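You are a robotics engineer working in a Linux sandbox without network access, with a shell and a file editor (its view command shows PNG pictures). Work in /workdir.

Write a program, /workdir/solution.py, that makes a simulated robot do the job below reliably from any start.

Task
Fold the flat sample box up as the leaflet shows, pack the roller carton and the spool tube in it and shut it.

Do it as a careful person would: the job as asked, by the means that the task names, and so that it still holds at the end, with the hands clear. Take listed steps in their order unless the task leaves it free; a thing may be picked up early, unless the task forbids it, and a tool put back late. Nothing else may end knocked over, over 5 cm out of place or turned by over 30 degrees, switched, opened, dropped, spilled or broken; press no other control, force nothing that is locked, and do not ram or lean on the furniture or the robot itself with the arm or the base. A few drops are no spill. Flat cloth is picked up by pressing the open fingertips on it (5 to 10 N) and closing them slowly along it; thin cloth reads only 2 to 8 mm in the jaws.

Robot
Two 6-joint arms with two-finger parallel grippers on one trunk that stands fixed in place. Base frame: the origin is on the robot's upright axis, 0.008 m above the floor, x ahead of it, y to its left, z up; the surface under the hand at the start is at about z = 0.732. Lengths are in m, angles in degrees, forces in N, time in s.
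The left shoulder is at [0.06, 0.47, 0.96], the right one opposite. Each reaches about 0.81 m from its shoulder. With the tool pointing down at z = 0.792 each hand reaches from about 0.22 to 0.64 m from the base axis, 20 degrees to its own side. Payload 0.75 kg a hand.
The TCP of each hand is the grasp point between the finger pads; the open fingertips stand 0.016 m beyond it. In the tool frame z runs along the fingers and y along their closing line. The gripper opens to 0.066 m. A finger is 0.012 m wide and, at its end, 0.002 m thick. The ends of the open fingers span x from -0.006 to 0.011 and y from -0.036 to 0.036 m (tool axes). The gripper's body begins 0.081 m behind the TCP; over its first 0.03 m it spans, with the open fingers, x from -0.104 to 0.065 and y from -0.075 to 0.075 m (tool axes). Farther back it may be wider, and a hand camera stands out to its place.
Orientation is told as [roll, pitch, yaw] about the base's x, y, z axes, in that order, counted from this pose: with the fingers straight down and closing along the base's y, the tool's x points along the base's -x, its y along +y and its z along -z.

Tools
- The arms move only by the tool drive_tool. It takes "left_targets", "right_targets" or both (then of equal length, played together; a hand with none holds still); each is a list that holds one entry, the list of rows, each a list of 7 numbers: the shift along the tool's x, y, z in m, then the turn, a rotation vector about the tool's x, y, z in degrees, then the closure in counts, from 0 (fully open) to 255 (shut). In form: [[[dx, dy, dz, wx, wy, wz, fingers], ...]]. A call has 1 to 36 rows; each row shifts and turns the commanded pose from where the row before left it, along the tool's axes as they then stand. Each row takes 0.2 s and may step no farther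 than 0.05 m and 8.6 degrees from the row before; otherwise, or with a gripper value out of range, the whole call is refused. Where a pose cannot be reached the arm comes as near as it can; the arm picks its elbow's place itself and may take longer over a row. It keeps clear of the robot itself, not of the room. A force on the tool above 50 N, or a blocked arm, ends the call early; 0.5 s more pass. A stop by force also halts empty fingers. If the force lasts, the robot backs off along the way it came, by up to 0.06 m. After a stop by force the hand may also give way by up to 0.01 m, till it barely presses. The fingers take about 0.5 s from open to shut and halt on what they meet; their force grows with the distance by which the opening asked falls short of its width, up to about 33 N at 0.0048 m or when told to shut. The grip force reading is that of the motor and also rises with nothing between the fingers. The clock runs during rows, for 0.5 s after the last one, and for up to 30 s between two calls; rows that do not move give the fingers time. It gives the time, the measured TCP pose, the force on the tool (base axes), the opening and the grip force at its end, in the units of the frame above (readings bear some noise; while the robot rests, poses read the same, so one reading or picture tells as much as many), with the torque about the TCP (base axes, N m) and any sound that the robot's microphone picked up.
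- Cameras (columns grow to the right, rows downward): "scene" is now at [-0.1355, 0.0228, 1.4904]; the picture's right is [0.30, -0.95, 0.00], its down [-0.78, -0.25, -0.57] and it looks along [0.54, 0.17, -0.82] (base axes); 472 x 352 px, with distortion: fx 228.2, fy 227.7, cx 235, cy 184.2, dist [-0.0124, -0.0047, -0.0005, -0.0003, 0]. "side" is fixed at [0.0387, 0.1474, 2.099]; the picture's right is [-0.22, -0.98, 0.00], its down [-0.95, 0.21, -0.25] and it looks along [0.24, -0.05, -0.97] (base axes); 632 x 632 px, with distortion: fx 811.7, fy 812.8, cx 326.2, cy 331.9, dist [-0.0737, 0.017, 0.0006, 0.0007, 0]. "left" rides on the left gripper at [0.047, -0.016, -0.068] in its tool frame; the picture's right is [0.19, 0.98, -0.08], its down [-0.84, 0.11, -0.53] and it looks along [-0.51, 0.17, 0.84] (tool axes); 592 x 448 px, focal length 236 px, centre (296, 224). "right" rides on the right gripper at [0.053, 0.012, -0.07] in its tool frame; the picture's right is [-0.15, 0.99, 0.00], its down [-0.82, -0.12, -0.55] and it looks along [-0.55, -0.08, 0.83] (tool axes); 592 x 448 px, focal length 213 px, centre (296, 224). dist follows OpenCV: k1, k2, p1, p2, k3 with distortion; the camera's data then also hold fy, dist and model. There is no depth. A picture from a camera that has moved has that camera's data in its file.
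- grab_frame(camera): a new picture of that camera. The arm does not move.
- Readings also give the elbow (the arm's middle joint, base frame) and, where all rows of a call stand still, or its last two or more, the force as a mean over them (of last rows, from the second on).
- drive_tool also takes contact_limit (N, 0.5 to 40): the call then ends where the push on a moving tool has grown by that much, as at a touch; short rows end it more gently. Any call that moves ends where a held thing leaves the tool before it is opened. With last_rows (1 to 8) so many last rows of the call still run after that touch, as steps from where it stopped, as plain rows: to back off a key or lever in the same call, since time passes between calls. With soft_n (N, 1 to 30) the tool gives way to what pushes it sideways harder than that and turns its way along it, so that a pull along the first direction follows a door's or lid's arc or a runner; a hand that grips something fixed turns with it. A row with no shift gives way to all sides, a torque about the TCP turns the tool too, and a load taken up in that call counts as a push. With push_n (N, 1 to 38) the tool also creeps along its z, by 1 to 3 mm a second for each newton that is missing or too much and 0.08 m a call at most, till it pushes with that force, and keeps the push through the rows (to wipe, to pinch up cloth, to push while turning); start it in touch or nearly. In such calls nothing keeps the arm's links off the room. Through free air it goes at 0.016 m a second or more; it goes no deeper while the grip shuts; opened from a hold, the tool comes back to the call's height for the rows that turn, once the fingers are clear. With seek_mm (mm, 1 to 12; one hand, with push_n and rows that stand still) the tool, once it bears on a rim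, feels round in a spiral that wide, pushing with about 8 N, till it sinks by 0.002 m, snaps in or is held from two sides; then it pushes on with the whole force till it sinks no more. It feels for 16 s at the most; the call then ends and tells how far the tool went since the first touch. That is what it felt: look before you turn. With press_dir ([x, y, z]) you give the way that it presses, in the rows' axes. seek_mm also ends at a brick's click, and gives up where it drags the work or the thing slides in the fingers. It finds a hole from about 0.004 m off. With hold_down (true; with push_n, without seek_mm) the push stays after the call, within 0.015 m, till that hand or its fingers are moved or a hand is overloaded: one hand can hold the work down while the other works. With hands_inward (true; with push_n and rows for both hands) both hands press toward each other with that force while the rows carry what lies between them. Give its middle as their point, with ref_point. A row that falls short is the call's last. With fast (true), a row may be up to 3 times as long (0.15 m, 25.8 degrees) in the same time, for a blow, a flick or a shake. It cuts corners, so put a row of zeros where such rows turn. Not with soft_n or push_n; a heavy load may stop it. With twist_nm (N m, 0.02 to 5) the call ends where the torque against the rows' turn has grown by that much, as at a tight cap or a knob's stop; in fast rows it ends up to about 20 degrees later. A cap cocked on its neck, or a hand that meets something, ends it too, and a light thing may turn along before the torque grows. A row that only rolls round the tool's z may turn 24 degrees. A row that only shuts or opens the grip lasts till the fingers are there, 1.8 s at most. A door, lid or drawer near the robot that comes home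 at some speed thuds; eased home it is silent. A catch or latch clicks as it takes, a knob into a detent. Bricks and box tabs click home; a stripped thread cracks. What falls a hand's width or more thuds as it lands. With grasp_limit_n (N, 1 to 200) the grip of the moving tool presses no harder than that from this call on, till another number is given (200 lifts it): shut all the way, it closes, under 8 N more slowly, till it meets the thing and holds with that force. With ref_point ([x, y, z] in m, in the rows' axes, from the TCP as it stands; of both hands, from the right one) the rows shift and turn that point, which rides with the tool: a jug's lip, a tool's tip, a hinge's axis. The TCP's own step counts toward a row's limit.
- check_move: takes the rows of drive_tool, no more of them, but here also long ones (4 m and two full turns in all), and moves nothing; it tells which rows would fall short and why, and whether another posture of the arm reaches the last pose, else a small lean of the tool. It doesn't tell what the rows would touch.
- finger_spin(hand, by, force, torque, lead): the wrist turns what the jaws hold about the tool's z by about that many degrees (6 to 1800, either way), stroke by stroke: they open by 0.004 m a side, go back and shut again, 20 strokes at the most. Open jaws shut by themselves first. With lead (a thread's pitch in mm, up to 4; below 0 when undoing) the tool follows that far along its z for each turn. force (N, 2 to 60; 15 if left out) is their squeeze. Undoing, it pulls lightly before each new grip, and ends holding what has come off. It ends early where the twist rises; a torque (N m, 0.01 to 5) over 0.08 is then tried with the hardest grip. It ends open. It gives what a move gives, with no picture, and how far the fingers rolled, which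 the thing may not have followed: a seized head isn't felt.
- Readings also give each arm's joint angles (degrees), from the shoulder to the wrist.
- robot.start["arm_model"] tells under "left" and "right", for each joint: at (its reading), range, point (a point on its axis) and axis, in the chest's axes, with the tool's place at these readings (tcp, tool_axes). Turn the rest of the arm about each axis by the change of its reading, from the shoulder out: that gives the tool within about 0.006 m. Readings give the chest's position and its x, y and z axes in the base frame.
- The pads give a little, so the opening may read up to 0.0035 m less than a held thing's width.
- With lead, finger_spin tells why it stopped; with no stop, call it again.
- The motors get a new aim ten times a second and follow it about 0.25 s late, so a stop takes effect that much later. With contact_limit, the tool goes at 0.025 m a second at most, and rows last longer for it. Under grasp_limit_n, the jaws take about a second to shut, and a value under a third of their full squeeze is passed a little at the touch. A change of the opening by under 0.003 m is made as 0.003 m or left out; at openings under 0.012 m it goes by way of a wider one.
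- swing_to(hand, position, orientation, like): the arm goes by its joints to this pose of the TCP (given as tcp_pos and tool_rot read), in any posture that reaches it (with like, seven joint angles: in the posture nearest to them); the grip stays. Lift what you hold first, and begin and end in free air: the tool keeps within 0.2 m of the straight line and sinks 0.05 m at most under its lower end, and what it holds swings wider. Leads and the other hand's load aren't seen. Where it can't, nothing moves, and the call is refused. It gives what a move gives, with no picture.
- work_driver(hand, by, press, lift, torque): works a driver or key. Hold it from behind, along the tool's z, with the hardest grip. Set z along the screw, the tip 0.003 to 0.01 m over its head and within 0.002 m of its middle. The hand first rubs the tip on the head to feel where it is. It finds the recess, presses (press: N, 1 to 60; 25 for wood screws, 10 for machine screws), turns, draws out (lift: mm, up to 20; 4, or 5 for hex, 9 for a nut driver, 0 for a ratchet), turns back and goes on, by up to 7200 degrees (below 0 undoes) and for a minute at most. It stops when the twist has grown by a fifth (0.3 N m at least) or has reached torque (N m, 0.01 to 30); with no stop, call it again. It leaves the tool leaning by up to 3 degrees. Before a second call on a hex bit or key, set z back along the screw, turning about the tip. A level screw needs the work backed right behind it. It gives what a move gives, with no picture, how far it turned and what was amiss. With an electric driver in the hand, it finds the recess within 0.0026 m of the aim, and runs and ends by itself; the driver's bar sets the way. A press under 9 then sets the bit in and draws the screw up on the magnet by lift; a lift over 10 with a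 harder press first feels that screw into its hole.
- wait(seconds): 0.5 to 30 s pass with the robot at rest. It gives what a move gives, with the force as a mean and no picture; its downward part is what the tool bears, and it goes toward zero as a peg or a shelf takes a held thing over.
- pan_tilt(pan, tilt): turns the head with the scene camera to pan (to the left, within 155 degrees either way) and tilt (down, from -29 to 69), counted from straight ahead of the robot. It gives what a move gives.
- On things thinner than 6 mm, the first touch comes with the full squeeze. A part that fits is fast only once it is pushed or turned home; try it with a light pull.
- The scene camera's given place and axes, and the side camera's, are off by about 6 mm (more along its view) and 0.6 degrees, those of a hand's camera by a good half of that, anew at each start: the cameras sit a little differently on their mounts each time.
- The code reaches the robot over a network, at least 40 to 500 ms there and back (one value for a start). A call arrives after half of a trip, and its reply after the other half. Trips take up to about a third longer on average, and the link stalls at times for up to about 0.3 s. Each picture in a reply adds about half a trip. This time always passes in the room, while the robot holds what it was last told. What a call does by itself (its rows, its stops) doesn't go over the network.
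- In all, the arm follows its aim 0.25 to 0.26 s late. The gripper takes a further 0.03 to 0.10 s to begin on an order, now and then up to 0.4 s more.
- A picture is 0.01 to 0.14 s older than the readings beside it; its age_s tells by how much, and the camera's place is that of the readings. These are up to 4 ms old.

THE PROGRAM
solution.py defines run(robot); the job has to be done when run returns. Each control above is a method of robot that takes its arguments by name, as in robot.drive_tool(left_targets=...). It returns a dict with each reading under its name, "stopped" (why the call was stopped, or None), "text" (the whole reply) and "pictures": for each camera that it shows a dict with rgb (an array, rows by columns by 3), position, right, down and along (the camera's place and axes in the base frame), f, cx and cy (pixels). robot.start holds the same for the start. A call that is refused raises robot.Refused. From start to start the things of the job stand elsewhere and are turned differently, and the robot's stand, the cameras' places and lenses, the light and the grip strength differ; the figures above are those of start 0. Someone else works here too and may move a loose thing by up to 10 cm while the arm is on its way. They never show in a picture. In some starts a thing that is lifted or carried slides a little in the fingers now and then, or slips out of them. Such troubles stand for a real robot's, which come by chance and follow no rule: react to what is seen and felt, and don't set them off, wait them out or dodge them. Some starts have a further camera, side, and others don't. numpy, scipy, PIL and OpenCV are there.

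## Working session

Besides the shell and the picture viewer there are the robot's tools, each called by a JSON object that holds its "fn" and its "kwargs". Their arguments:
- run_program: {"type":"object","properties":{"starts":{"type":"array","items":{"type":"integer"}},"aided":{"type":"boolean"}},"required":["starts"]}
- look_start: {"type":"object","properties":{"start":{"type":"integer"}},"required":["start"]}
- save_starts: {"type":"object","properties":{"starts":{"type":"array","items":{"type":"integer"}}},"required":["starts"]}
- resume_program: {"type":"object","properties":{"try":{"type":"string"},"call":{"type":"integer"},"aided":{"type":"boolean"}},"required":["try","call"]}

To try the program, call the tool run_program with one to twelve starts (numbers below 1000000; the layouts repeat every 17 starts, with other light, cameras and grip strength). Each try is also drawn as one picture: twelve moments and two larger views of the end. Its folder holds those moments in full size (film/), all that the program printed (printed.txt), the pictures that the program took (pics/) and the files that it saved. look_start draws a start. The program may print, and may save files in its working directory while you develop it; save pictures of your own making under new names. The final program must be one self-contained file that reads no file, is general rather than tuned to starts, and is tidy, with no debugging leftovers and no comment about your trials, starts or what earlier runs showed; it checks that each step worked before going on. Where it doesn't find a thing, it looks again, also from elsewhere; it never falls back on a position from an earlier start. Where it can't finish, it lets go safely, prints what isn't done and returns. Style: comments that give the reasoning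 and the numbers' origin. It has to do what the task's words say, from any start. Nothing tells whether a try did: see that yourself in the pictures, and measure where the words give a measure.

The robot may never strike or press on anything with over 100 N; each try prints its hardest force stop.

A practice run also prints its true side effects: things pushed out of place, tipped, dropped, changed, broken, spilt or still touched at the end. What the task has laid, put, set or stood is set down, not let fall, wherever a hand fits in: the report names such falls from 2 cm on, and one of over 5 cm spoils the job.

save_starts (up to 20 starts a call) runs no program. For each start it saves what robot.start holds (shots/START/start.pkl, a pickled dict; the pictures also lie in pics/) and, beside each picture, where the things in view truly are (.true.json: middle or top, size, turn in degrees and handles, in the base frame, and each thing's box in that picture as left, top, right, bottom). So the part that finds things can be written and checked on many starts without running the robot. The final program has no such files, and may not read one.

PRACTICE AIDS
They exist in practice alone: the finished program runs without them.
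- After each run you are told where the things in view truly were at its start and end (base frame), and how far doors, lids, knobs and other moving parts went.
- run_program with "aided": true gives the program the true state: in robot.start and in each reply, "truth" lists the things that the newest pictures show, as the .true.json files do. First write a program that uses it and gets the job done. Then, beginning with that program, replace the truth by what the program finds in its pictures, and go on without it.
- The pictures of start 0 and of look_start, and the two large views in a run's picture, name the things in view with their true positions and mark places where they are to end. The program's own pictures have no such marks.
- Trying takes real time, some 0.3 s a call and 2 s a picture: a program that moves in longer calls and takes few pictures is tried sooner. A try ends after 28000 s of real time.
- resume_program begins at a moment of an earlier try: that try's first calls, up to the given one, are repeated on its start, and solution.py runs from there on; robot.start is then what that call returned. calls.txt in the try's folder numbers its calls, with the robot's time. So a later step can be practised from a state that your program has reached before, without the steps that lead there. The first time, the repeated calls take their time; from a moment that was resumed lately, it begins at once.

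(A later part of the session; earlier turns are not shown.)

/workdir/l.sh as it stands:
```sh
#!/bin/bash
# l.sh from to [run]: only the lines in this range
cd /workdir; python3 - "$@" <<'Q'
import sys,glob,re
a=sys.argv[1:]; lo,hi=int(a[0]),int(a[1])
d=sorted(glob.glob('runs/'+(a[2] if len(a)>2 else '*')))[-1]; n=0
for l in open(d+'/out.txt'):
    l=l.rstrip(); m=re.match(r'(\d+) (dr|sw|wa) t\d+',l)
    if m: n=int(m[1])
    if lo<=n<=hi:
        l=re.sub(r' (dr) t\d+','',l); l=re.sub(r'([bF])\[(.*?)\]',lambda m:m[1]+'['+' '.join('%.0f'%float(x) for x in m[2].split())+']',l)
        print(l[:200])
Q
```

```bash
cd /workdir && ./l.sh 428 450 059_start10 | cut -c1-170; echo; ./l.sh 409 428 059_start35 | cut -c1-170; echo; ./l.sh 460 478 059_start42 | cut -c1-170
```

```text
428 wa t1160
CHECKPOINT 12 059_start10 428 t1160
STEP 12 shut the lid
  plan take a side left 1 side- -1 20 -45 | card=13 0s
429 L b[-87 22 70] e[0.2 -0.8 -1.3] F[2 -2 -3] w23.7
   fit left 0.87 [-0.9 10.1 -0.1] 1.3 wing-=68(72)
431 L b[-88 22 36] e[-1.4 -0.1 0.6] F[-1 2 1] w23.7
432 L b[-88 23 36] e[-1.3 0.3 -0.1] F[-2 2 3] w1.8
433 L b[-111 42 36] e[-1.1 0.6 0.1] F[-2 2 4] w1.8 box [355 -9 740] -19 t0
434 L b[-88 23 36] e[-1.0 0.2 -0.1] F[-2 -0 14] w1.9
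  plan raise the lid right 1 55 | card=13 0s
435 R b[77 -202 110] e[-1.1 -1.2 -0.2] F[-2 -1 2] w65.6
   fit left 0.97 [-0.5 9.6 -0.1] 1.0 wing-=68(72)
   fit right 0.64 [-0.2 8.4 -0.1] 1.1 wing-=68(72)
438 R b[72 -12 119] e[1.6 -1.6 -2.1] F[-3 -5 1] w62.7  be+=90 be-=90 lid=35
439 L b[-88 73 83] e[-1.2 0.3 -2.2] F[3 -2 -2] w23.8  back=90
  plan reach the near wing left -1 15 |  0s
440 L b[-91 -8 228] e[-1.9 0.8 -1.0] F[-2 4 -2] w60.0
441 L b[-85 -20 162] e[-0.4 0.4 0.5] F[1 -1 0] w63.0
   fit left 0.70 [-1.9 7.4 -0.2] 0.5 flap=56(52)
   fit right 0.79 [-1.2 7.8 0.0] 0.7
444 L b[-52 17 90] e[3.4 4.2 -1.0] F[-1 -1 2] w57.0 R b[50 14 87] e[-3.8 1.0 -2.1] F[-0 -3 3] w57.1 box [360 10 740] -19 t0 lid=51 wing+=105 wing-=112
445 L b[-68 20 81] e[-1.0 3.9 -2.3] F[-2 4 0] w63.4 R b[62 19 79] e[-3.5 1.6 -3.4] F[3 4 -1] w61.4 box [366 12 740] -19 t0 lid=57 wing+=87 wing-=87
446 L b[-91 9 128] e[-1.4 0.6 -0.0] F[0 -1 -2] w63.4
  plan tuck the flap in left -1 -15 | wrist=13 0s
447 L b[-4 41 124] e[-0.4 -0.8 -0.8] F[2 -1 2] w63.4
   fit left 0.37 [-8.6 -9.4 0.0] 1.4 lid=63(57)
   fit scene 0.17 [-7.8 -10.7 0.0] 0.9 lid=64(57)
MISHAP 449 the box is not where it was @ shut>tuck_flap>look
450 L b[-22 33 190] e[-0.5 1.0 -2.4] F[1 1 -2] w63.4

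409 L b[-88 25 36] e[-1.1 2.9 1.0] F[-0 1 2] w23.9
410 L b[-87 25 36] e[-0.4 2.9 0.7] F[-2 3 1] w1.8
411 L b[-108 40 36] e[-0.6 2.8 0.6] F[-3 3 3] w1.8 box [352 -4 746] -18 t0
412 L b[-88 25 36] e[-1.0 2.6 0.6] F[-2 -0 13] w1.8
  plan raise the lid right 1 55 | card=13 0s
413 R b[76 -202 108] e[-2.0 -1.7 -3.3] F[-2 -1 2] w65.8
   fit left 0.81 [2.7 5.0 -0.9] 0.1
   fit right 0.75 [2.4 2.3 -0.8] 0.2
416 R b[71 -15 118] e[0.8 -4.1 -2.3] F[-2 -5 0] w63.0  be+=90 be-=90 lid=32
417 L b[-87 77 86] e[-0.5 2.4 1.4] F[2 -2 -2] w23.7  back=90
  plan reach the near wing left -1 15 |  0s
418 L b[-88 -10 236] e[-0.6 1.7 1.9] F[-3 4 -1] w62.8
419 L b[-84 -18 163] e[0.0 1.7 1.4] F[0 -1 1] w62.8
   fit left 0.58 [1.5 3.2 -1.0] -0.2 fe-=85(90)
   fit right 0.81 [2.6 4.1 -0.7] 0.2 fe-=85(90)
422 L b[-52 19 91] e[3.0 6.7 0.4] F[-2 -0 1] w56.6 R b[53 12 89] e[-1.0 -1.5 -0.1] F[2 -5 3] w56.1 box [360 22 746] -20 t0 lid=51 wing+=104 wing-=108
423 L b[-65 22 85] e[1.3 6.1 1.2] F[-1 3 1] w61.2 R b[63 15 79] e[-2.9 -2.1 -3.7] F[3 4 -2] w63.3 box [352 26 746] -19 t0 lid=54 wing+=88 wing-=92
424 L b[-90 10 127] e[-1.2 1.7 -0.3] F[-0 1 -2] w63.9 box [352 26 746] -17 t0 wing-=87
  plan tuck the flap in left -1 -15 |  0s
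425 L b[-4 44 126] e[-0.9 2.2 0.7] F[-0 -0 1] w63.9
   fit left 0.14 [1.6 -21.8 -0.6] 0.2 fe-=85(90) lid=65(53)
   fit scene 0.16 [-2.1 -20.8 -0.7] 0.9 fe-=84(90) lid=65(53)
MISHAP 427 the box is not where it was @ shut>tuck_flap>look
428 L b[-22 36 192] e[-1.1 3.5 -0.2] F[2 0 -2] w63.9

460 L b[-87 23 32] e[-0.5 0.7 -3.7] F[-1 2 2] w1.9
461 L b[-109 37 32] e[-0.4 1.3 -3.5] F[-4 3 0] w2.0 box [348 -1 751] -17 t0
462 L b[-87 23 32] e[-0.3 1.0 -3.7] F[-3 1 14] w2.0
  plan raise the lid right 1 55 |  0s
463 R b[77 -195 116] e[-1.0 0.8 0.4] F[-2 -1 1] w66.0
   fit left 0.91 [7.4 3.0 -0.6] 0.5 wing-=67(73)
   fit right 0.80 [7.7 1.2 -0.6] 0.6 be+=82(87) wing-=67(73)
466 R b[70 -13 119] e[-0.2 -1.2 -2.2] F[-2 -5 1] w63.2  be+=90 be-=90 lid=33
467 L b[-88 73 81] e[-1.7 -0.3 -4.2] F[3 -2 -2] w24.0  back=90
  plan reach the near wing left -1 15 |  0s
468 L b[-87 -10 232] e[-0.5 1.8 -2.5] F[-3 4 -2] w61.0
469 L b[-84 -18 159] e[0.8 2.2 -2.1] F[0 -1 1] w63.9
   fit left 0.79 [6.2 0.2 -0.7] -0.1
   fit right 0.71 [6.6 0.4 -0.4] 0.2
472 L b[-51 16 90] e[4.1 3.1 -0.8] F[-0 -2 3] w57.1 R b[50 13 86] e[-3.6 -0.1 -3.2] F[-0 -3 1] w56.8 box [353 23 750] -17 t0 lid=48 wing+=105 wing-=112
473 L b[-67 19 80] e[-0.2 2.7 -3.6] F[-2 2 1] w63.8 R b[64 19 78] e[-2.3 1.8 -4.2] F[3 4 -2] w63.8 box [353 26 750] -17 t0 lid=55 wing+=88 wing-=87
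474 L b[-89 8 124] e[0.2 -0.3 -3.1] F[-0 0 -2] w63.6
  plan tuck the flap in left -1 -15 |  0s
475 L b[-4 40 123] e[-0.5 -0.9 -1.9] F[1 -0 2] w63.6
   fit left 0.20 [-0.4 -24.2 -0.4] 0.1 lid=65(54)
   fit scene 0.17 [-0.2 -24.5 -0.4] 0.4 lid=65(54)
MISHAP 477 the box is not where it was @ shut>tuck_flap>look
478 L b[-22 35 188] e[-0.2 2.7 -3.8] F[0 -0 -2] w63.6
```

```bash
cd /workdir && sed -n 95,366p src/b_vision.py
```

```text
        for camera in ("scene", "side"):
            blocks[camera] = [6 * MM, 6 * MM, 12 * MM] + [0.7 * DEG] * 3
        ends = np.cumsum([len(b) for b in blocks.values()])
        self.at = {k: np.arange(e - len(b), e) for (k, b), e in zip(blocks.items(), ends)}
        self.at.update({c: self.at["creases"][i] for i, c in enumerate(CREASES)}, place=self.at["box"][[0, 1, 5]])
        self.x = np.zeros(ends[-1])
        self.x[self.at["box"][:3]] = 0.4, 0, 0.74      # somewhere ahead, at about the bench's told height
        self.P = np.diag(np.concatenate(list(blocks.values())) ** 2)
        self.card_warmth = {}
        self.joints, self.opening, self.mount = {}, {}, {}
        self.take_readings(start)
        for hand in HANDS:
            tip, R = forward(hand, self.joints[hand])[:2]
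            eye, axes = Picture(hand, start["pictures"][hand]).given
            self.mount[hand] = ((eye - tip) @ R, R.T @ axes)

    # What the fitted arm model leaves unexplained at any one pose.
    REST = np.array([1.0 * MM] * 3 + [0.25 * DEG] * 3)

    def take_readings(self, reply):
        for hand in HANDS:
            R = Rotation.from_euler("xyz", reply[hand + "_tool_rot"], degrees=True).as_matrix() @ DOWN
            self.move_arm(hand, inverse(hand, reply[hand + "_tcp_pos"] + TIP * R[:, 2], R))
            self.opening[hand] = reply[hand + "_gripper_width"]

    def move_arm(self, hand, q):
        """The unexplained rest belongs to a posture, so it fades as the joints turn."""
        keep = math.exp(-np.linalg.norm(wrap(q - self.joints.get(hand, q))) / (60 * DEG))
        i = self.at[hand + " rest"]
        self.x[i] *= keep
        self.P[i] *= keep
        self.P[:, i] *= keep
        self.P[i, i] += (1 - keep ** 2) * self.REST ** 2
        self.joints[hand] = q

    def hand_pose(self, hand, q=None, slopes=False):
        """Where the fingertips truly are at these joint readings."""
        q = self.joints[hand] if q is None else q
        a, rest = self.x[self.at[hand + " arm"]], self.x[self.at[hand + " rest"]]
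        load = weight_torques(hand, q)
        true = q + a[:6] + np.r_[0, a[6:11]] * load
        tip, R = forward(hand, true)[:2]
        lean, arm = rot([a[14], a[15], 0]), tip - SHOULDER[hand]
        pose = (SHOULDER[hand] + lean @ arm + a[11:14] + rest[:3], rot(rest[3:]) @ lean @ R)
        if not slopes:
            return pose
        J, A = jacobian(hand, true), np.zeros((6, len(self.x)))
        A[:, self.at[hand + " arm"]] = np.c_[J, (J * load)[:, 1:], np.eye(6)[:, :3],
                                             np.r_[np.cross(EX, arm), EX], np.r_[np.cross(EY, arm), EY]]
        A[:, self.at[hand + " rest"]] = np.eye(6)
        return (*pose, A)

    def joints_for(self, hand, tip, R, rounds=3):
        """The joint readings at which the fingertips truly have this pose."""
        aim, axes = np.array(tip, float), R
        for _ in range(rounds):
            p, Q = self.hand_pose(hand, inverse(hand, aim, axes))
            aim, axes = aim + np.clip(tip - p, -0.03, 0.03), R @ Q.T @ axes
        return inverse(hand, aim, axes)

    def place_camera(self, pic):
        """Corrects the picture's pose; returns that pose's slopes by the state."""
        A = np.zeros((6, len(self.x)))
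        eye, axes = pic.given
        if pic.camera in HANDS:
            tip, R, A = self.hand_pose(pic.camera, slopes=True)
            offset, turn = self.mount[pic.camera]
            eye, axes = tip + R @ offset, R @ turn
            A[:3] += np.cross(A[3:].T, eye - tip).T
        i = self.at[pic.camera]
        pic.eye, pic.axes = eye + axes @ self.x[i[:3]], axes @ rot(self.x[i[3:]])
        A[:3, i[:3]] = A[3:, i[3:]] = axes
        return A

    def box_pose(self):
        b = self.x[self.at["box"]]
        return b[:3], rot([b[3], b[4], 0]) @ rz(b[5])

    def angles(self):
        return dict(zip(CREASES, self.x[self.at["creases"]]))

    def angle(self, crease):
        return self.x[self.at[crease]] / DEG

    def doubt(self, crease):
        return math.sqrt(self.P[self.at[crease], self.at[crease]]) / DEG

    def frames(self):
        return folded(self.angles(), *self.box_pose())

    def reset(self, i, value, spread):
        self.x[i] = value
        self.P[i] = 0
        self.P[:, i] = 0
        self.P[i, i] = np.square(spread)

    def expect(self, crease, degrees, spread):
        self.reset(self.at[crease], degrees * DEG, spread * DEG)

    def loosen_box(self):
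        """Any touch may have shifted the box a little, and creases creep once they are bent."""
        i, creases = self.at["place"], self.at["creases"]
        self.P[i, i] += np.square([2.5 * MM, 2.5 * MM, 1.2 * DEG])
        floor = np.where(self.x[creases] > 4 * DEG, 2.5 * DEG, 0.8 * DEG) ** 2
        self.P[creases, creases] = np.maximum(self.P[creases, creases], floor)

    def robot_solids(self, camera):
        solids = [(DECK, 0.01)]
        for hand in HANDS:
            tip, R = self.hand_pose(hand)
            # Of its own hand, a camera sees only the fingers.
            count, margin = (4, 1.5 * MM) if hand == camera else (None, 6 * MM)
            solids += [(solid(tip + part @ R.T), margin) for part in hand_parts(self.opening[hand])[:count]]
            points = forward(hand, self.joints[hand])[3]
            cube = brick(*[(-40, 40)] * 3)
            solids += [(solid(np.vstack([points[k] + cube, points[k + 1] + cube])), 0) for k in (1, 2)]
        return solids

    def outline(self, pic, frames, which):
        """The chosen edge samples as this camera sees them: place, way along and way out.
        Where the cut face is turned to the camera, the outline is the card's far rim."""
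        R = np.array([frames[n][0] for n in NAMES])[EDGE_PANEL[which]]
        t = np.array([frames[n][1] for n in NAMES])[EDGE_PANEL[which]]
        p = t + np.einsum("nij,nj->ni", R, EDGE_POINT[which])
        out, face = np.einsum("nij,nj->ni", R, EDGE_NORMAL[which]), R[:, :, 2]
        view = pic.eye - p
        rim = -np.sign((view * face).sum(1) * (view * out).sum(1))
        p = p + rim[:, None] * face * CARD / 2
        along = np.cross(face, out)
        across = unit(np.cross(along, pic.eye - p) + 1e-12)
        across *= np.where((across * out).sum(1) < 0, -1, 1)[:, None]
        return p, along, across

    def visible_edges(self, pic, frames, solids, which):
        """Those of the edge samples that are in plain view, and whether card lies behind them."""
        bend = np.array([frames[c][0][:, 2] @ frames[PANELS[c][0]][0][:, 2] for c in CREASES] + [0])
        which = which[bend[EDGE_CREASE[which]] < math.cos(35 * DEG)]
        p, _, across = self.outline(pic, frames, which)
        rays = p - pic.eye
        far = np.linalg.norm(rays, axis=1)
        beside = across * (3 * far / pic.focal[0])[:, None]
        seen = pic.shows(p, 4)
        for shift in (-beside, beside):
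            hits = card_hits(frames, pic.eye, rays + shift)
            hits[EDGE_PANEL[which], np.arange(len(which))] = np.inf
            seen &= hits.min(0) > 1 - (5 * MM + 6 * far / pic.focal[0]) / far
            seen &= solid_hits(solids, pic.eye, rays + shift) > 1
        on_card = np.isfinite(hits.min(0))
        return which[seen], on_card[seen]

    def card_mask(self, pic):
        """1 on card, 0 elsewhere. The bench is 0.19 to 0.38 less warm than the card under any
        light, the black hands and the white leaflet lie between, the yellow carton far above."""
        card = self.card_warmth.get(pic.camera)
        low, high = (0.085, 0.5) if card is None else (card - 0.12, card + 0.22)
        return np.clip(np.minimum(pic.warmth - low, high - pic.warmth) / 0.06 + 0.5, 0, 1)

    def edge_strength(self, pic, mask, uv, normal, steps, on_card):
        """How much like the expected edge the picture is, at these steps along each normal."""
        at = uv[:, None] + steps[None, :, None] * normal[:, None]

        def across(image, pixels):
            return sample(image, at - pixels * normal[:, None]), sample(image, at + pixels * normal[:, None])
        inside, outside = across(mask, 2.0)
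        warm = np.subtract(*across(pic.brown, 1.0))
        shade = np.subtract(*across(pic.light, 1.0))
        # Before the white leaflet, card is no browner, but it is much darker.
        dark = np.subtract(*across(pic.rgb[..., 2], 1.0)) / -30 * (np.subtract(*across(pic.light, 2.5)) < -0.2)
        free = inside * (1 - 0.8 * outside) * np.maximum(warm, dark).clip(0)
        return np.where(on_card[:, None], inside * outside * abs(shade) / 0.1, free)

    def fit(self, pic):
        """Draws the model's edges onto those of the picture. The measurements are trusted more
        from round to round, and each is sought only as far off as the estimate is unsure."""
        x0, information = self.x.copy(), np.linalg.inv(self.P)
        P, mask = self.P, self.card_mask(pic)
        for turn, slack in enumerate((40, 20, 10, 5, 2, 0, 0)):
            A = self.place_camera(pic)
            frames = self.frames()
            if turn in (0, 2, 4):
                which, on_card = self.visible_edges(pic, frames, self.robot_solids(pic.camera),
                                                    np.arange(len(EDGE_PANEL)))
                if len(which) < 10:
                    self.x = x0
                    return 0.0, 0
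            p, along, across = self.outline(pic, frames, which)
            uv = pic.project(p)
            slope = np.stack([(pic.project(p + 1e-5 * e) - uv) / 1e-5 for e in np.eye(3)], -1)
            normal = unit(np.einsum("nij,nj->ni", slope, along)[:, ::-1] * [1, -1] + 1e-9)
            normal *= np.sign(np.einsum("ni,nij,nj->n", normal, slope, across))[:, None]
            g = np.einsum("ni,nij->nj", normal, slope)
            J = -np.c_[g, np.cross(p - pic.eye, g)] @ A
            J[:, self.at["box"]] = np.c_[g, np.cross(p - frames["bottom"][1], g)]
            for k, crease in enumerate(CREASES):
                (R, t), (_, at, out, _) = frames[crease], PANELS[crease]
                J[:, self.at[crease]] = (np.cross(p - t - R @ at, g) @ R @ np.cross(out, EZ)
                                         * HANGS[EDGE_PANEL[which], k])
            own = np.hypot(0.5, 0.4 * MM * np.linalg.norm(g, axis=1)) * np.where(on_card, 1.6, 1)
            unsure = np.minimum(np.sqrt(((J @ P) * J).sum(1) + 4 * own ** 2), 25)
            steps = np.arange(-1, 1.001, 1 / 50) * max(2.5 * unsure.max(), 8)
            strength = self.edge_strength(pic, mask, uv, normal, steps, on_card)
            peak = (strength >= np.roll(strength, 1, 1)) & (strength > np.roll(strength, -1, 1))
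            score = np.minimum(strength, 1) * peak * np.exp(-0.5 * (steps / (1.5 * unsure[:, None])) ** 2)
            best = score[:, 1:-1].argmax(1) + 1
            a, b, c = (strength[np.arange(len(best)), best + k] for k in (-1, 0, 1))
            miss = steps[best] + (steps[1] - steps[0]) * np.clip(
                0.5 * (a - c) / np.minimum(a - 2 * b + c, -1e-6), -1, 1)
            found = (b > 0.35) & (abs(miss) < 3 * unsure)
            trust = found * np.minimum(b, 1) / ((2.5 * own) ** 2 + slack ** 2)
            change = np.zeros(len(x0))
            for shrink in (1, 0.6, 0.35):
                scale = np.maximum(shrink * unsure, 1.5 * own)
                w = trust / (1 + ((miss - J @ change) / scale) ** 2) ** 2
                P = np.linalg.inv(information + (J.T * w) @ J)
                change = P @ (J.T @ (w * miss) + information @ (x0 - self.x))
            self.x = self.x + change
        agree = found & (abs(miss - J @ change) < 3 * own)
        self.P = (P + P.T) / 2
        self.place_camera(pic)
        self.agreed = (which, agree, on_card)
        free = agree & ~on_card
        if free.sum() > 40 and pic.camera not in self.card_warmth:
            self.card_warmth[pic.camera] = float(np.median(sample(pic.warmth, (uv - 4 * normal)[free])))
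        return free.sum() / max((~on_card).sum(), 1), (~on_card).sum()

    def fit_fingers(self, pic):
        """The open fingers' outline in their own camera tells how that sits on its bracket."""
        i = self.at[pic.camera]
        offset, turn = self.mount[pic.camera]
        share = np.linspace(0.12, 0.88, 8)[:, None]
        ends = [finger_end(side, self.opening[pic.camera]) for side in (1, -1)]
        rims = [(e[a] + share * (e[b] - e[a]), e[b] - e[a], e.mean(0))
                for e in ends for a, b in ((0, 2), (0, 4), (3, 7))]
        p, along, middle = (np.vstack([np.broadcast_to(r[k], (8, 3)) for r in rims]) for k in range(3))

        def seen(m, points):
            pic.eye, pic.axes = offset + turn @ m[:3], turn @ rot(m[3:])
            return pic.project(points)
        uv = seen(self.x[i], p)
        normal = unit((seen(self.x[i], p + 0.01 * along) - uv)[:, ::-1] * [1, -1])
        normal *= np.sign(((uv - seen(self.x[i], middle)) * normal).sum(1))[:, None]
        red = np.log(pic.rgb[..., 0] + 10)

        def step_up(at, n):
            return sample(red, at + 1.5 * n) - sample(red, at - 1.5 * n)
        # The bracket may be 10 mm off, which is many pixels this near: search before fitting.
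        tries = np.random.default_rng(0).multivariate_normal(self.x[i], 1.5 * self.P[np.ix_(i, i)], 3000)
        m = max(tries, key=lambda m: np.clip(step_up(seen(m, p), 2 * normal), 0, 0.5).sum())
        for reach in (6, 3, 2):
            uv, steps = seen(m, p), np.arange(-reach, reach, 0.1)
            rise = step_up(uv[:, None] + steps[:, None] * normal[:, None], normal[:, None])
            rise *= sample(pic.rgb[..., 0], uv[:, None] + steps[:, None] * normal[:, None]) + 10
            miss = steps[rise.argmax(1)]
            w = (rise.max(1) > 25) / (1 + (2 * miss / reach) ** 2) ** 2 / 1.5 ** 2
            J = np.zeros((len(p), len(self.x)))
            J[:, i] = np.array([((seen(m + 1e-5 * e, p) - uv) * normal).sum(1) / 1e-5 for e in np.eye(6)]).T
            P = np.linalg.inv(np.linalg.inv(self.P) + (J.T * w) @ J)
            x = self.x + P @ J.T @ (w * (miss + J[:, i] @ (m - self.x[i])))
            m = x[i]
        good = ((rise.max(1) > 25) & (abs(miss) < 1.2)).reshape(2, -1).mean(1).min() > 0.6
        if good:
            self.x, self.P = x, (P + P.T) / 2
        self.place_camera(pic)
        return good

    def attach(self, pic):
        """A hand's picture carries that arm's newest reading in its camera's place."""
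        if pic.camera in HANDS:
            offset, turn = self.mount[pic.camera]
            R = pic.given[1] @ turn.T
            self.move_arm(pic.camera, inverse(pic.camera, pic.given[0] - R @ offset, R))
        self.place_camera(pic)
```

```bash
cd /workdir && cat dev/dbg.py dev/full.py; cat insp_show.py; cat ed.py; cat show.py
```

```text
def overlay(est, pic, text='', scale=1):
    im = np.clip(255 * (pic.rgb[..., ::-1] / 255) ** 0.75, 0, 255).astype(np.uint8).copy()
    which, agree, on_card = getattr(est, 'agreed', (np.zeros(0, int), [], []))
    uv = pic.project(est.outline(pic, est.frames(), which)[0])
    if pic.camera not in HANDS:
        c = pic.project(est.box_pose()[0] + [0, 0, .03]); r = 0.3 * pic.focal[0] / np.linalg.norm(pic.eye - est.box_pose()[0]); k = 296 / r
        im = cv2.warpAffine(im, np.array([[k, 0, 296 - k * c[0]], [0, k, 224 - k * c[1]]]), (592, 448), flags=cv2.INTER_CUBIC); uv = (uv - c) * k + [296, 224]
    for q, a, c in zip(uv, agree, on_card):
        cv2.circle(im, tuple(np.round(q * 4).astype(int)), 4, ((255, 255, 0) if c else (0, 255, 0)) if a else ((255, 0, 255) if c else (0, 0, 255)), -1, cv2.LINE_AA, 2)
    if pic.camera in HANDS: im = im[::-1, ::-1].copy()
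    cv2.putText(im, text, (4, 18), 0, 0.6, (0, 255, 255), 2)
    return im


import pickle, os, sys, traceback
class Dev:
    more = False; log = []; calls = 0; out = None; n = 0; keys = None
def say(*a):
    if Dev.out is None: Dev.out = open('out.txt', 'w')
    print(*a, file=Dev.out, flush=True)
def f1(v, k=1): return '[' + ' '.join('%.1f' % (x * k) for x in v) + ']'
SHORT = {'left side': 'side+', 'right side': 'side-', 'left front ear': 'front ear+', 'right front ear': 'front ear-', 'left back ear': 'back ear+', 'right back ear': 'back ear-', 'front wall': 'front', 'wall top': 'top', 'inner wall': 'inner', 'back wall': 'back', 'lid': 'lid', 'lid flap': 'flap', 'left lid wing': 'wing+', 'right lid wing': 'wing-'}
def true_angles(r): return {SHORT[t['name'][16:]]: t['now'] for t in r.get('truth', []) if 'now' in t}
def truth_line(r):
    b = [t for t in r.get('truth', []) if t['name'] == 'flat sample box']
    a = ' '.join('%s=%.0f' % (k.replace('ront ear', 'e').replace('ack ear', 'e'), v) for k, v in sorted(true_angles(r).items()) if abs(v) >= 1)
    return ('box %s %.0f t%.0f ' % (f1(b[0]['centre'], 1000).replace('.0', ''), (b[0]['yaw'] + 360) % 360 - 180, b[0]['tilt']) if b else '') + a
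def short(k): return k.replace('ront ear', 'e').replace('ack ear', 'e')
_call = Rig.call
def dev_call(self, tool, **kw):
    try: r = _call(self, tool, **kw)
    except self.robot.Refused as e:
        Dev.calls += Dev.count_refused; say('REFUSED', tool, str(e)[:200]); raise
    Dev.calls += 1
    Dev.log.append((Dev.calls, tool, {h: (a.command.copy(), a.wanted.copy(), a.way.copy()) for h, a in self.arms.items()}, r, pickle.dumps(dev_pack(self)) if tool == 'grab_frame' else None))
    Dev.truth = {**Dev.truth, **true_angles(r)}
    for t in r.get('truth', []):
        if 'centre' in t: Dev.things[t['name']] = t
    if tool in ('drive_tool', 'swing_to', 'wait'):
        s = '%d %s t%.0f' % (Dev.calls, tool[:2], r['t'])
        for h in HANDS:
            if h + '_targets' in kw or kw.get('hand') == h:
                o, R = self.est.box_pose()
                s += ' %s b%s e%s F%s w%.1f' % (h[0].upper(), f1((self.tip(h) - o) @ R, 1000), f1((self.tip(h) - self.aim(h).tip) @ R, 1000), f1(r.get(h + '_mean force', r[h + '_force']) @ R), r[h + '_gripper_width'] * 1000)
                if Dev.more: s += ' T%s g%.0f' % (f1(np.array(r[h + '_torque']) @ R, 10), r[h + '_grasp_force'])
        ex = {k: v for k, v in r.items() if v and not k.startswith(('left_', 'right_', 'left joints', 'right joints', 'chest', 'head')) and k not in ('t', 'text', 'truth', 'pictures', 'stops so far') and not k.startswith('stopped in')}
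        if 'held thing' in str(ex.get('stopped')): s += ' LEFT' + ex.pop('stopped')[14:17]
        tl = truth_line(r)
        ta = {k: round(v) for k, v in true_angles(r).items()}; old = Dev.keys or ('', {}); bx = tl[:tl.find(' ', tl.find(' t') + 1)] if tl.startswith('box') else ''
        ch = ' '.join('%s=%d' % (short(k), v) for k, v in sorted(ta.items()) if abs(v - old[1].get(k, 0)) >= 3)
        num = lambda b: np.array([float(x) for x in re.findall(r'-?\d+', b)])
        if bx and old[0] and (abs(num(bx) - num(old[0])) < [3, 3, 2, 2, 2]).all(): bx = old[0]
        say(s, bx if bx != old[0] else '', ch, ex or ''); Dev.keys = (bx or old[0], {**old[1], **{k: v for k, v in ta.items() if abs(v - old[1].get(k, 0)) >= 3}})
    return r
Rig.call = dev_call; Dev.truth = {}; Dev.things = {}; Dev.count_refused = 0
_fit = Estimate.fit
def dev_fit(self, pic):
    self.agreed = (np.zeros(0, int), [], [])
    f = _fit(self, pic)
    if Dev.calls:
        b = self.x[self.at['box']]; t = Dev.things.get('flat sample box')
        say('   fit', pic.camera, '%.2f' % f[0], f1(b[:3] - (t['centre'] if t else 0), 1000), '%.1f' % (wrap(b[5] - ((t['yaw'] - 180) * DEG if t else 0)) / DEG),
            ' '.join('%s=%.0f(%.0f)' % (short(c), self.angle(c), v) for c, v in sorted(Dev.truth.items()) if abs(self.angle(c) - v) > 4) if t else
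            '| ' + ' '.join('%s=%.0f' % (short(c), self.angle(c)) for c in CREASES if abs(self.angle(c)) > 4))
        cv2.imwrite('o%03d_%s.jpg' % (pic.number, pic.camera), overlay(self, pic, '%d %s %.2f' % (pic.number, pic.camera, f[0])))
    return f
Estimate.fit = dev_fit
_picture = Rig.picture
def dev_picture(self, camera):
    pic = _picture(self, camera); pic.number = Dev.calls
    return pic
Rig.picture = dev_picture
_find_item = Surveyor.find_item
def dev_find_item(self, name, view):
    ok = _find_item(self, name, view); t = Dev.things.get(name); p = self.items.get(name, [np.zeros(3)])[0]
    say('  item', Dev.calls, name[:5], view.pic.camera, '%.2f' % ok if ok else False, f1(p[:2] - (t['centre'][:2] if t else 0), 1000), '%.0f' % (wrap(2 * (p[2] - (t['yaw'] * DEG if t else 0))) / 2 / DEG))
    pic = view.pic; im = np.clip(255 * (pic.rgb[..., ::-1] / 255) ** 0.75, 0, 255).astype(np.uint8).copy()
    if name in self.items: cv2.polylines(im, [cv2.convexHull(np.int32(pic.project(placed(item_corners(name), *self.items[name])).clip(-3000, 3000)))], True, (0, 255, 0) if ok else (0, 0, 255))
    im = cv2.resize(im[::-1, ::-1] if pic.camera in HANDS else im, (592, 448)); cv2.putText(im, '%d %s' % (pic.number, name), (4, 18), 0, 0.6, (0, 255, 255), 2)
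    cv2.imwrite('o%03d_%s.jpg' % (pic.number, pic.camera), im)
    return ok
Surveyor.find_item = dev_find_item
CLASSES = ('Arm', 'Pose', 'Estimate', 'Job')
def dev_pack(o):
    if type(o).__name__ in CLASSES: return ('@', type(o).__name__, dev_pack({k: v for k, v in o.__dict__.items() if k != 'robot'}))
    if isinstance(o, dict): return {k: dev_pack(v) for k, v in o.items()}
    if isinstance(o, list): return [dev_pack(v) for v in o]
    return o
def dev_unpack(o):
    if isinstance(o, tuple) and len(o) == 3 and isinstance(o[0], str) and o[0] == '@':
        x = object.__new__(globals()[o[1]]); x.__dict__.update(dev_unpack(o[2])); return x
    if isinstance(o, dict): return {k: dev_unpack(v) for k, v in o.items()}
    if isinstance(o, list): return [dev_unpack(v) for v in o]
    return o
def checkpoint(rig, name):
    r = rig.call('wait', seconds=0.5)
    pickle.dump((np.array(r['left_tcp_pos'] + r['right_tcp_pos'] + [r['t'] / 1000]), Dev.calls, name, dev_pack(rig), Dev.truth, Dev.things), open('/workdir/ck/%s_%d.pkl' % (os.path.basename(os.getcwd()), Dev.calls), 'wb'))
    say('CHECKPOINT', name, os.path.basename(os.getcwd()), Dev.calls, 't%.0f' % r['t'])
def restore(robot):
    import glob
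    r = robot.start
    if r['t'] == 0: return Job(robot), 0
    k = np.array(r['left_tcp_pos'] + r['right_tcp_pos'] + [r['t'] / 1000])
    best = min((pickle.load(open(f, 'rb')) for f in sorted(glob.glob('/workdir/ck/*_%s_*.pkl' % os.path.basename(os.getcwd()).split('_')[1]))[::-1]), key=lambda c: np.linalg.norm(c[0] - k))
    rig = dev_unpack(best[3]); rig.robot = robot; rig.__dict__.setdefault('locked', ()); rig.__dict__.setdefault('overbent', []); rig.__dict__.setdefault('misses', 0); best[2] > 7 and not rig.locked and rig.set_locked(); Dev.calls = best[1]; Dev.truth, Dev.things = best[4:]; say('restored', best[1], best[2], '%.4f' % np.linalg.norm(best[0] - k))
    return rig, best[2]
def snap(rig, *cams):
    for c in cams:
        pic = rig.picture(c); rig.est.agreed = (np.zeros(0, int), [], [])
        cv2.imwrite('o%03d_%s.jpg' % (Dev.calls, c), overlay(rig.est, pic, '%d %s' % (Dev.calls, c)))
_choose = Planner.choose
def dev_choose(self, what, options, path_of, touched=(), partner=(), dislike=None, limit=2.5):
    import time; t0 = time.process_time(); options = list(options)
    try: o = _choose(self, what, options, path_of, touched, partner, dislike, limit); bad = None
    except Stuck as e: o = _choose(self, what, options, path_of, touched, partner, dislike, 1e12); bad = e
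    m = {}
    for p, f in path_of(*o):
        for n, v in self.margins(o[0], p, f, touched, partner): m[n] = min(m.get(n, 99), v)
    low = ' '.join('%s=%.0f' % nv for nv in m.items() if nv[1] < 15)
    if not what.startswith(('move the', 'look from')) or min(m.values()) < 5: say('  plan', what, *(x if isinstance(x, (str, tuple, dict, type(None))) else '%g' % round(float(x), 3) for x in o), '|', low, '%.0fs' % (time.process_time() - t0))
    if bad: raise bad
    return o
Planner.choose = dev_choose
_let_go = Job.let_go
def dev_let_go(self):
    e = sys.exc_info()
    if e[1]: say('MISHAP', Dev.calls, str(e[1])[:150], '@', '>'.join(f.name for f in traceback.extract_tb(e[2])[1:] if not f.name.startswith(('dev_', '<'))))
    Dev.mishaps += bool(e[1])
    if Dev.mishaps > Dev.allowed: raise SystemError('mishap')
    _let_go(self)
Job.let_go = dev_let_go; Dev.mishaps = 0; Dev.allowed = 99; Dev.until = 99
def run(robot):
    job, at = restore(robot)
    try:
        for number, (name, step) in list(enumerate(job.steps()))[at:Dev.until]:
            say('STEP', number, name)
            mishap = job.attempt(step)
            if mishap: say('FAILED', mishap); print('FAILED', number); return
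            checkpoint(job, number + 1)
        job.let_go(); job.call('wait', seconds=30); job.call('wait', seconds=30); job.picture('scene')
        say('DONE', Dev.mishaps, ' '.join('%s=%.0f' % (c, Dev.truth.get(c, 0)) for c in ('back', 'lid', 'flap', 'wing+', 'wing-', 'top', 'inner'))); print('DONE')
    except Exception as e: say('EXC', traceback.format_exc()[-30 if isinstance(e, SystemError) else -700:]); print("EXC")
    finally: pickle.dump(Dev.log, open('log.pkl', 'wb'))
def restore_log(robot, name, call):
    """state at the picture that follows this call"""
    log = pickle.load(open('/workdir/runs/%s/log.pkl' % name, 'rb'))
    for e in log:
        if e[0] <= call:
            Dev.truth = {**Dev.truth, **true_angles(e[3])}
            for t in e[3].get('truth', []):
                if 'centre' in t: Dev.things[t['name']] = t
    rig = dev_unpack(pickle.loads([e for e in log if e[0] == call + 1][0][4])); rig.robot = robot; Dev.calls = call
    return rig
Dev.allowed = 2
from insp_test import *
def wire(job,view,T):
    est=job.est; pic=view.pic
    im=np.clip(255*(pic.rgb[...,::-1]/255)**.75,0,255).astype(np.uint8).copy()
    P=pic.project(card_points(est.frames())); P=np.clip(P,0,pic.size); c=(P.min(0)+P.max(0))/2; k=min(*(np.array([400,300])/(np.ptp(P,axis=0)*1.15+10)))
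    im=cv2.warpAffine(im,np.array([[k,0,200-k*c[0]],[0,k,150-k*c[1]]]),(400,300),flags=cv2.INTER_CUBIC)
    for fr,col in((job.shape(**T),(0,255,0)),(est.frames(),(0,0,255))):
        w,oc=est.visible_edges(pic,fr,[],np.arange(col[1]>0,len(EDGE_PANEL),2))
        for q in (pic.project(est.outline(pic,fr,w)[0])-c)*k+[200,150]: cv2.circle(im,tuple(np.round(q*4).astype(int)),2,col,-1,cv2.LINE_AA,2)
    return im[::-1,::-1] if pic.camera in HANDS else im
cols=[]
for s in sys.argv[1:]:
    key=(s[:3]+'_start'+s[4:s.index(':')],int(s.split(':')[1])); job,views,T,_=setup(key); job.make_out(views)
    for v in views: job.est.place_camera(v.pic)
    cols.append(np.vstack([wire(job,v,T) for v in views]))
    for nm,fr in(('est',job.est.frames()),('true',job.shape(**T))):
        print(s,nm,[(round(a[2][np.isfinite(card_hits(fr,*a[:2]).min(0))].sum()),*job.edge_votes(v,fr).sum(1).round().astype(int).tolist()) for v in views for a in [job.area_votes(v)]])
cv2.imwrite('/workdir/v/a.png',np.hstack(cols))
def sub(f,a,b):
    f='/workdir/'+{'a':'src/a_geom.py','b':'src/b_vision.py','c':'src/c_motion.py','d':'src/d_plan.py','e':'src/e_look.py','f':'src/f_fold.py','g':'src/g_pack.py'}.get(f,f)
    s=open(f).read(); assert s.count(a)==1,(f,s.count(a),a); open(f,'w').write(s.replace(a,b))
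def between(f,a,b,new):
    p='/workdir/'+{'d':'src/d_plan.py','e':'src/e_look.py','f':'src/f_fold.py','g':'src/g_pack.py','c':'src/c_motion.py','b':'src/b_vision.py'}[f]; s=open(p).read(); assert s.count(a)==1,a; i=s.index(a); j=s.index(b,i); open(p,'w').write(s[:i]+new+s[j:])
import sys,glob,cv2
from util import sheet
d=sorted(glob.glob('/workdir/runs/'+(sys.argv[1] if len(sys.argv)>1 and sys.argv[1]!='-' else '')+'*'))[-1]
fs=sorted(glob.glob(d+'/o*.jpg'))
if len(sys.argv)>2:
    sel=[]
    for a in sys.argv[2:]:
        lo,hi=(list(map(int,a.split('-')))*2)[:2]; sel+=[f for f in fs if lo<=int(f.split('/o')[-1].split('_')[0])<=hi]
    fs=sel
n=len(fs); print(d,n); sheet([cv2.imread(f) for f in fs],'/workdir/v/a.png',*((n,592) if n<3 else (2,592) if n==4 else (3,480) if n<=9 else (4,400)))
```

```bash
cd /workdir; cat insp_test.py | head -40; cat lib.py
```

```text
from lib import *
import lib, os, multiprocessing as mp
Estimate.fit=lib._fit
db=pickle.load(open('/workdir/insp.pkl','rb'))
def setup(key):
    step,pics,st,T,box=db[key]; job=dev_unpack(pickle.loads(st)); views=[]
    job.locked=('front','top','inner','side+','side-','front ear+','front ear-') if step>7 else ()
    for c in job.locked: job.est.expect(c,89.5,2)
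    for cam in pics:
        pic=Picture(cam,pics[cam]); job.est.attach(pic); views.append(View(pic,job.est))
    return job,views,T,step
def one(key):
    job,views,T,step=setup(key); est=job.est; t0=time.process_time(); a0={c:(est.angle(c),est.doubt(c)) for c in CREASES}
    if hasattr(job,'make_out'): ok=job.make_out(views)
    else:
        unsure=[c for c in CREASES if est.doubt(c)>5]; est.loosen_box(); job.match_silhouettes(views,unsure); ok=job.try_fit(views)
    tol=lambda c: 25 if c in('top','inner') else 12 if 'ear' in c else 8
    bad=' '.join('%s=%.0f%s>%.0f(%.0f)'%(short(c),a0[c][0],'?'*int(a0[c][1]>5),est.angle(c),v) for c,v in T.items() if abs(est.angle(c)-v)>tol(c))
    return key,step,ok,job.last,bad,time.process_time()-t0
if __name__=='__main__':
    cv2.setNumThreads(1)
    keys=list(db)
    if '-s' in sys.argv:
        S='033.14:286,437,443,460 042.0:314,398 042.2:330,340 042.3:330,339,406 042.5:272,343,410,464 042.7:290,364,376,388,417,483,496,520 042.9:439,442,445,467 043.2:150,160,163,166 043.3:341,344,347,363,383,406 043.5:272,278 043.7:414,417,420 043.9:406,409,412,428,448,467'
        keys=[(s[:3]+'_start'+s[4:s.index(':')],int(c)) for s in S.split() for c in s.split(':')[1].split(',')]
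    with mp.Pool() as p: R=p.map(one,keys,2)
    for key,step,ok,last,bad,t in R:
        if (bad or not ok) and '-q' not in sys.argv: print(key[0].replace('_start','.'),key[1],'s%d'%step,'' if ok else 'FAIL','%.2f'%last,bad)
    print(len(R),'bad',sum(bool(r[4]) for r in R),'fail',sum(not r[2] for r in R),'time %.1f max %.1f'%(np.mean([r[5] for r in R]),max(r[5] for r in R)))
import glob,pickle,sys,json,time
from util import truth,start,sheet,gam
for f in sorted(glob.glob('/workdir/src/*.py'))+['/workdir/dev/dbg.py']: exec(compile(open(f).read(),f,'exec'))
np.set_printoptions(suppress=True,precision=1,linewidth=200)
```

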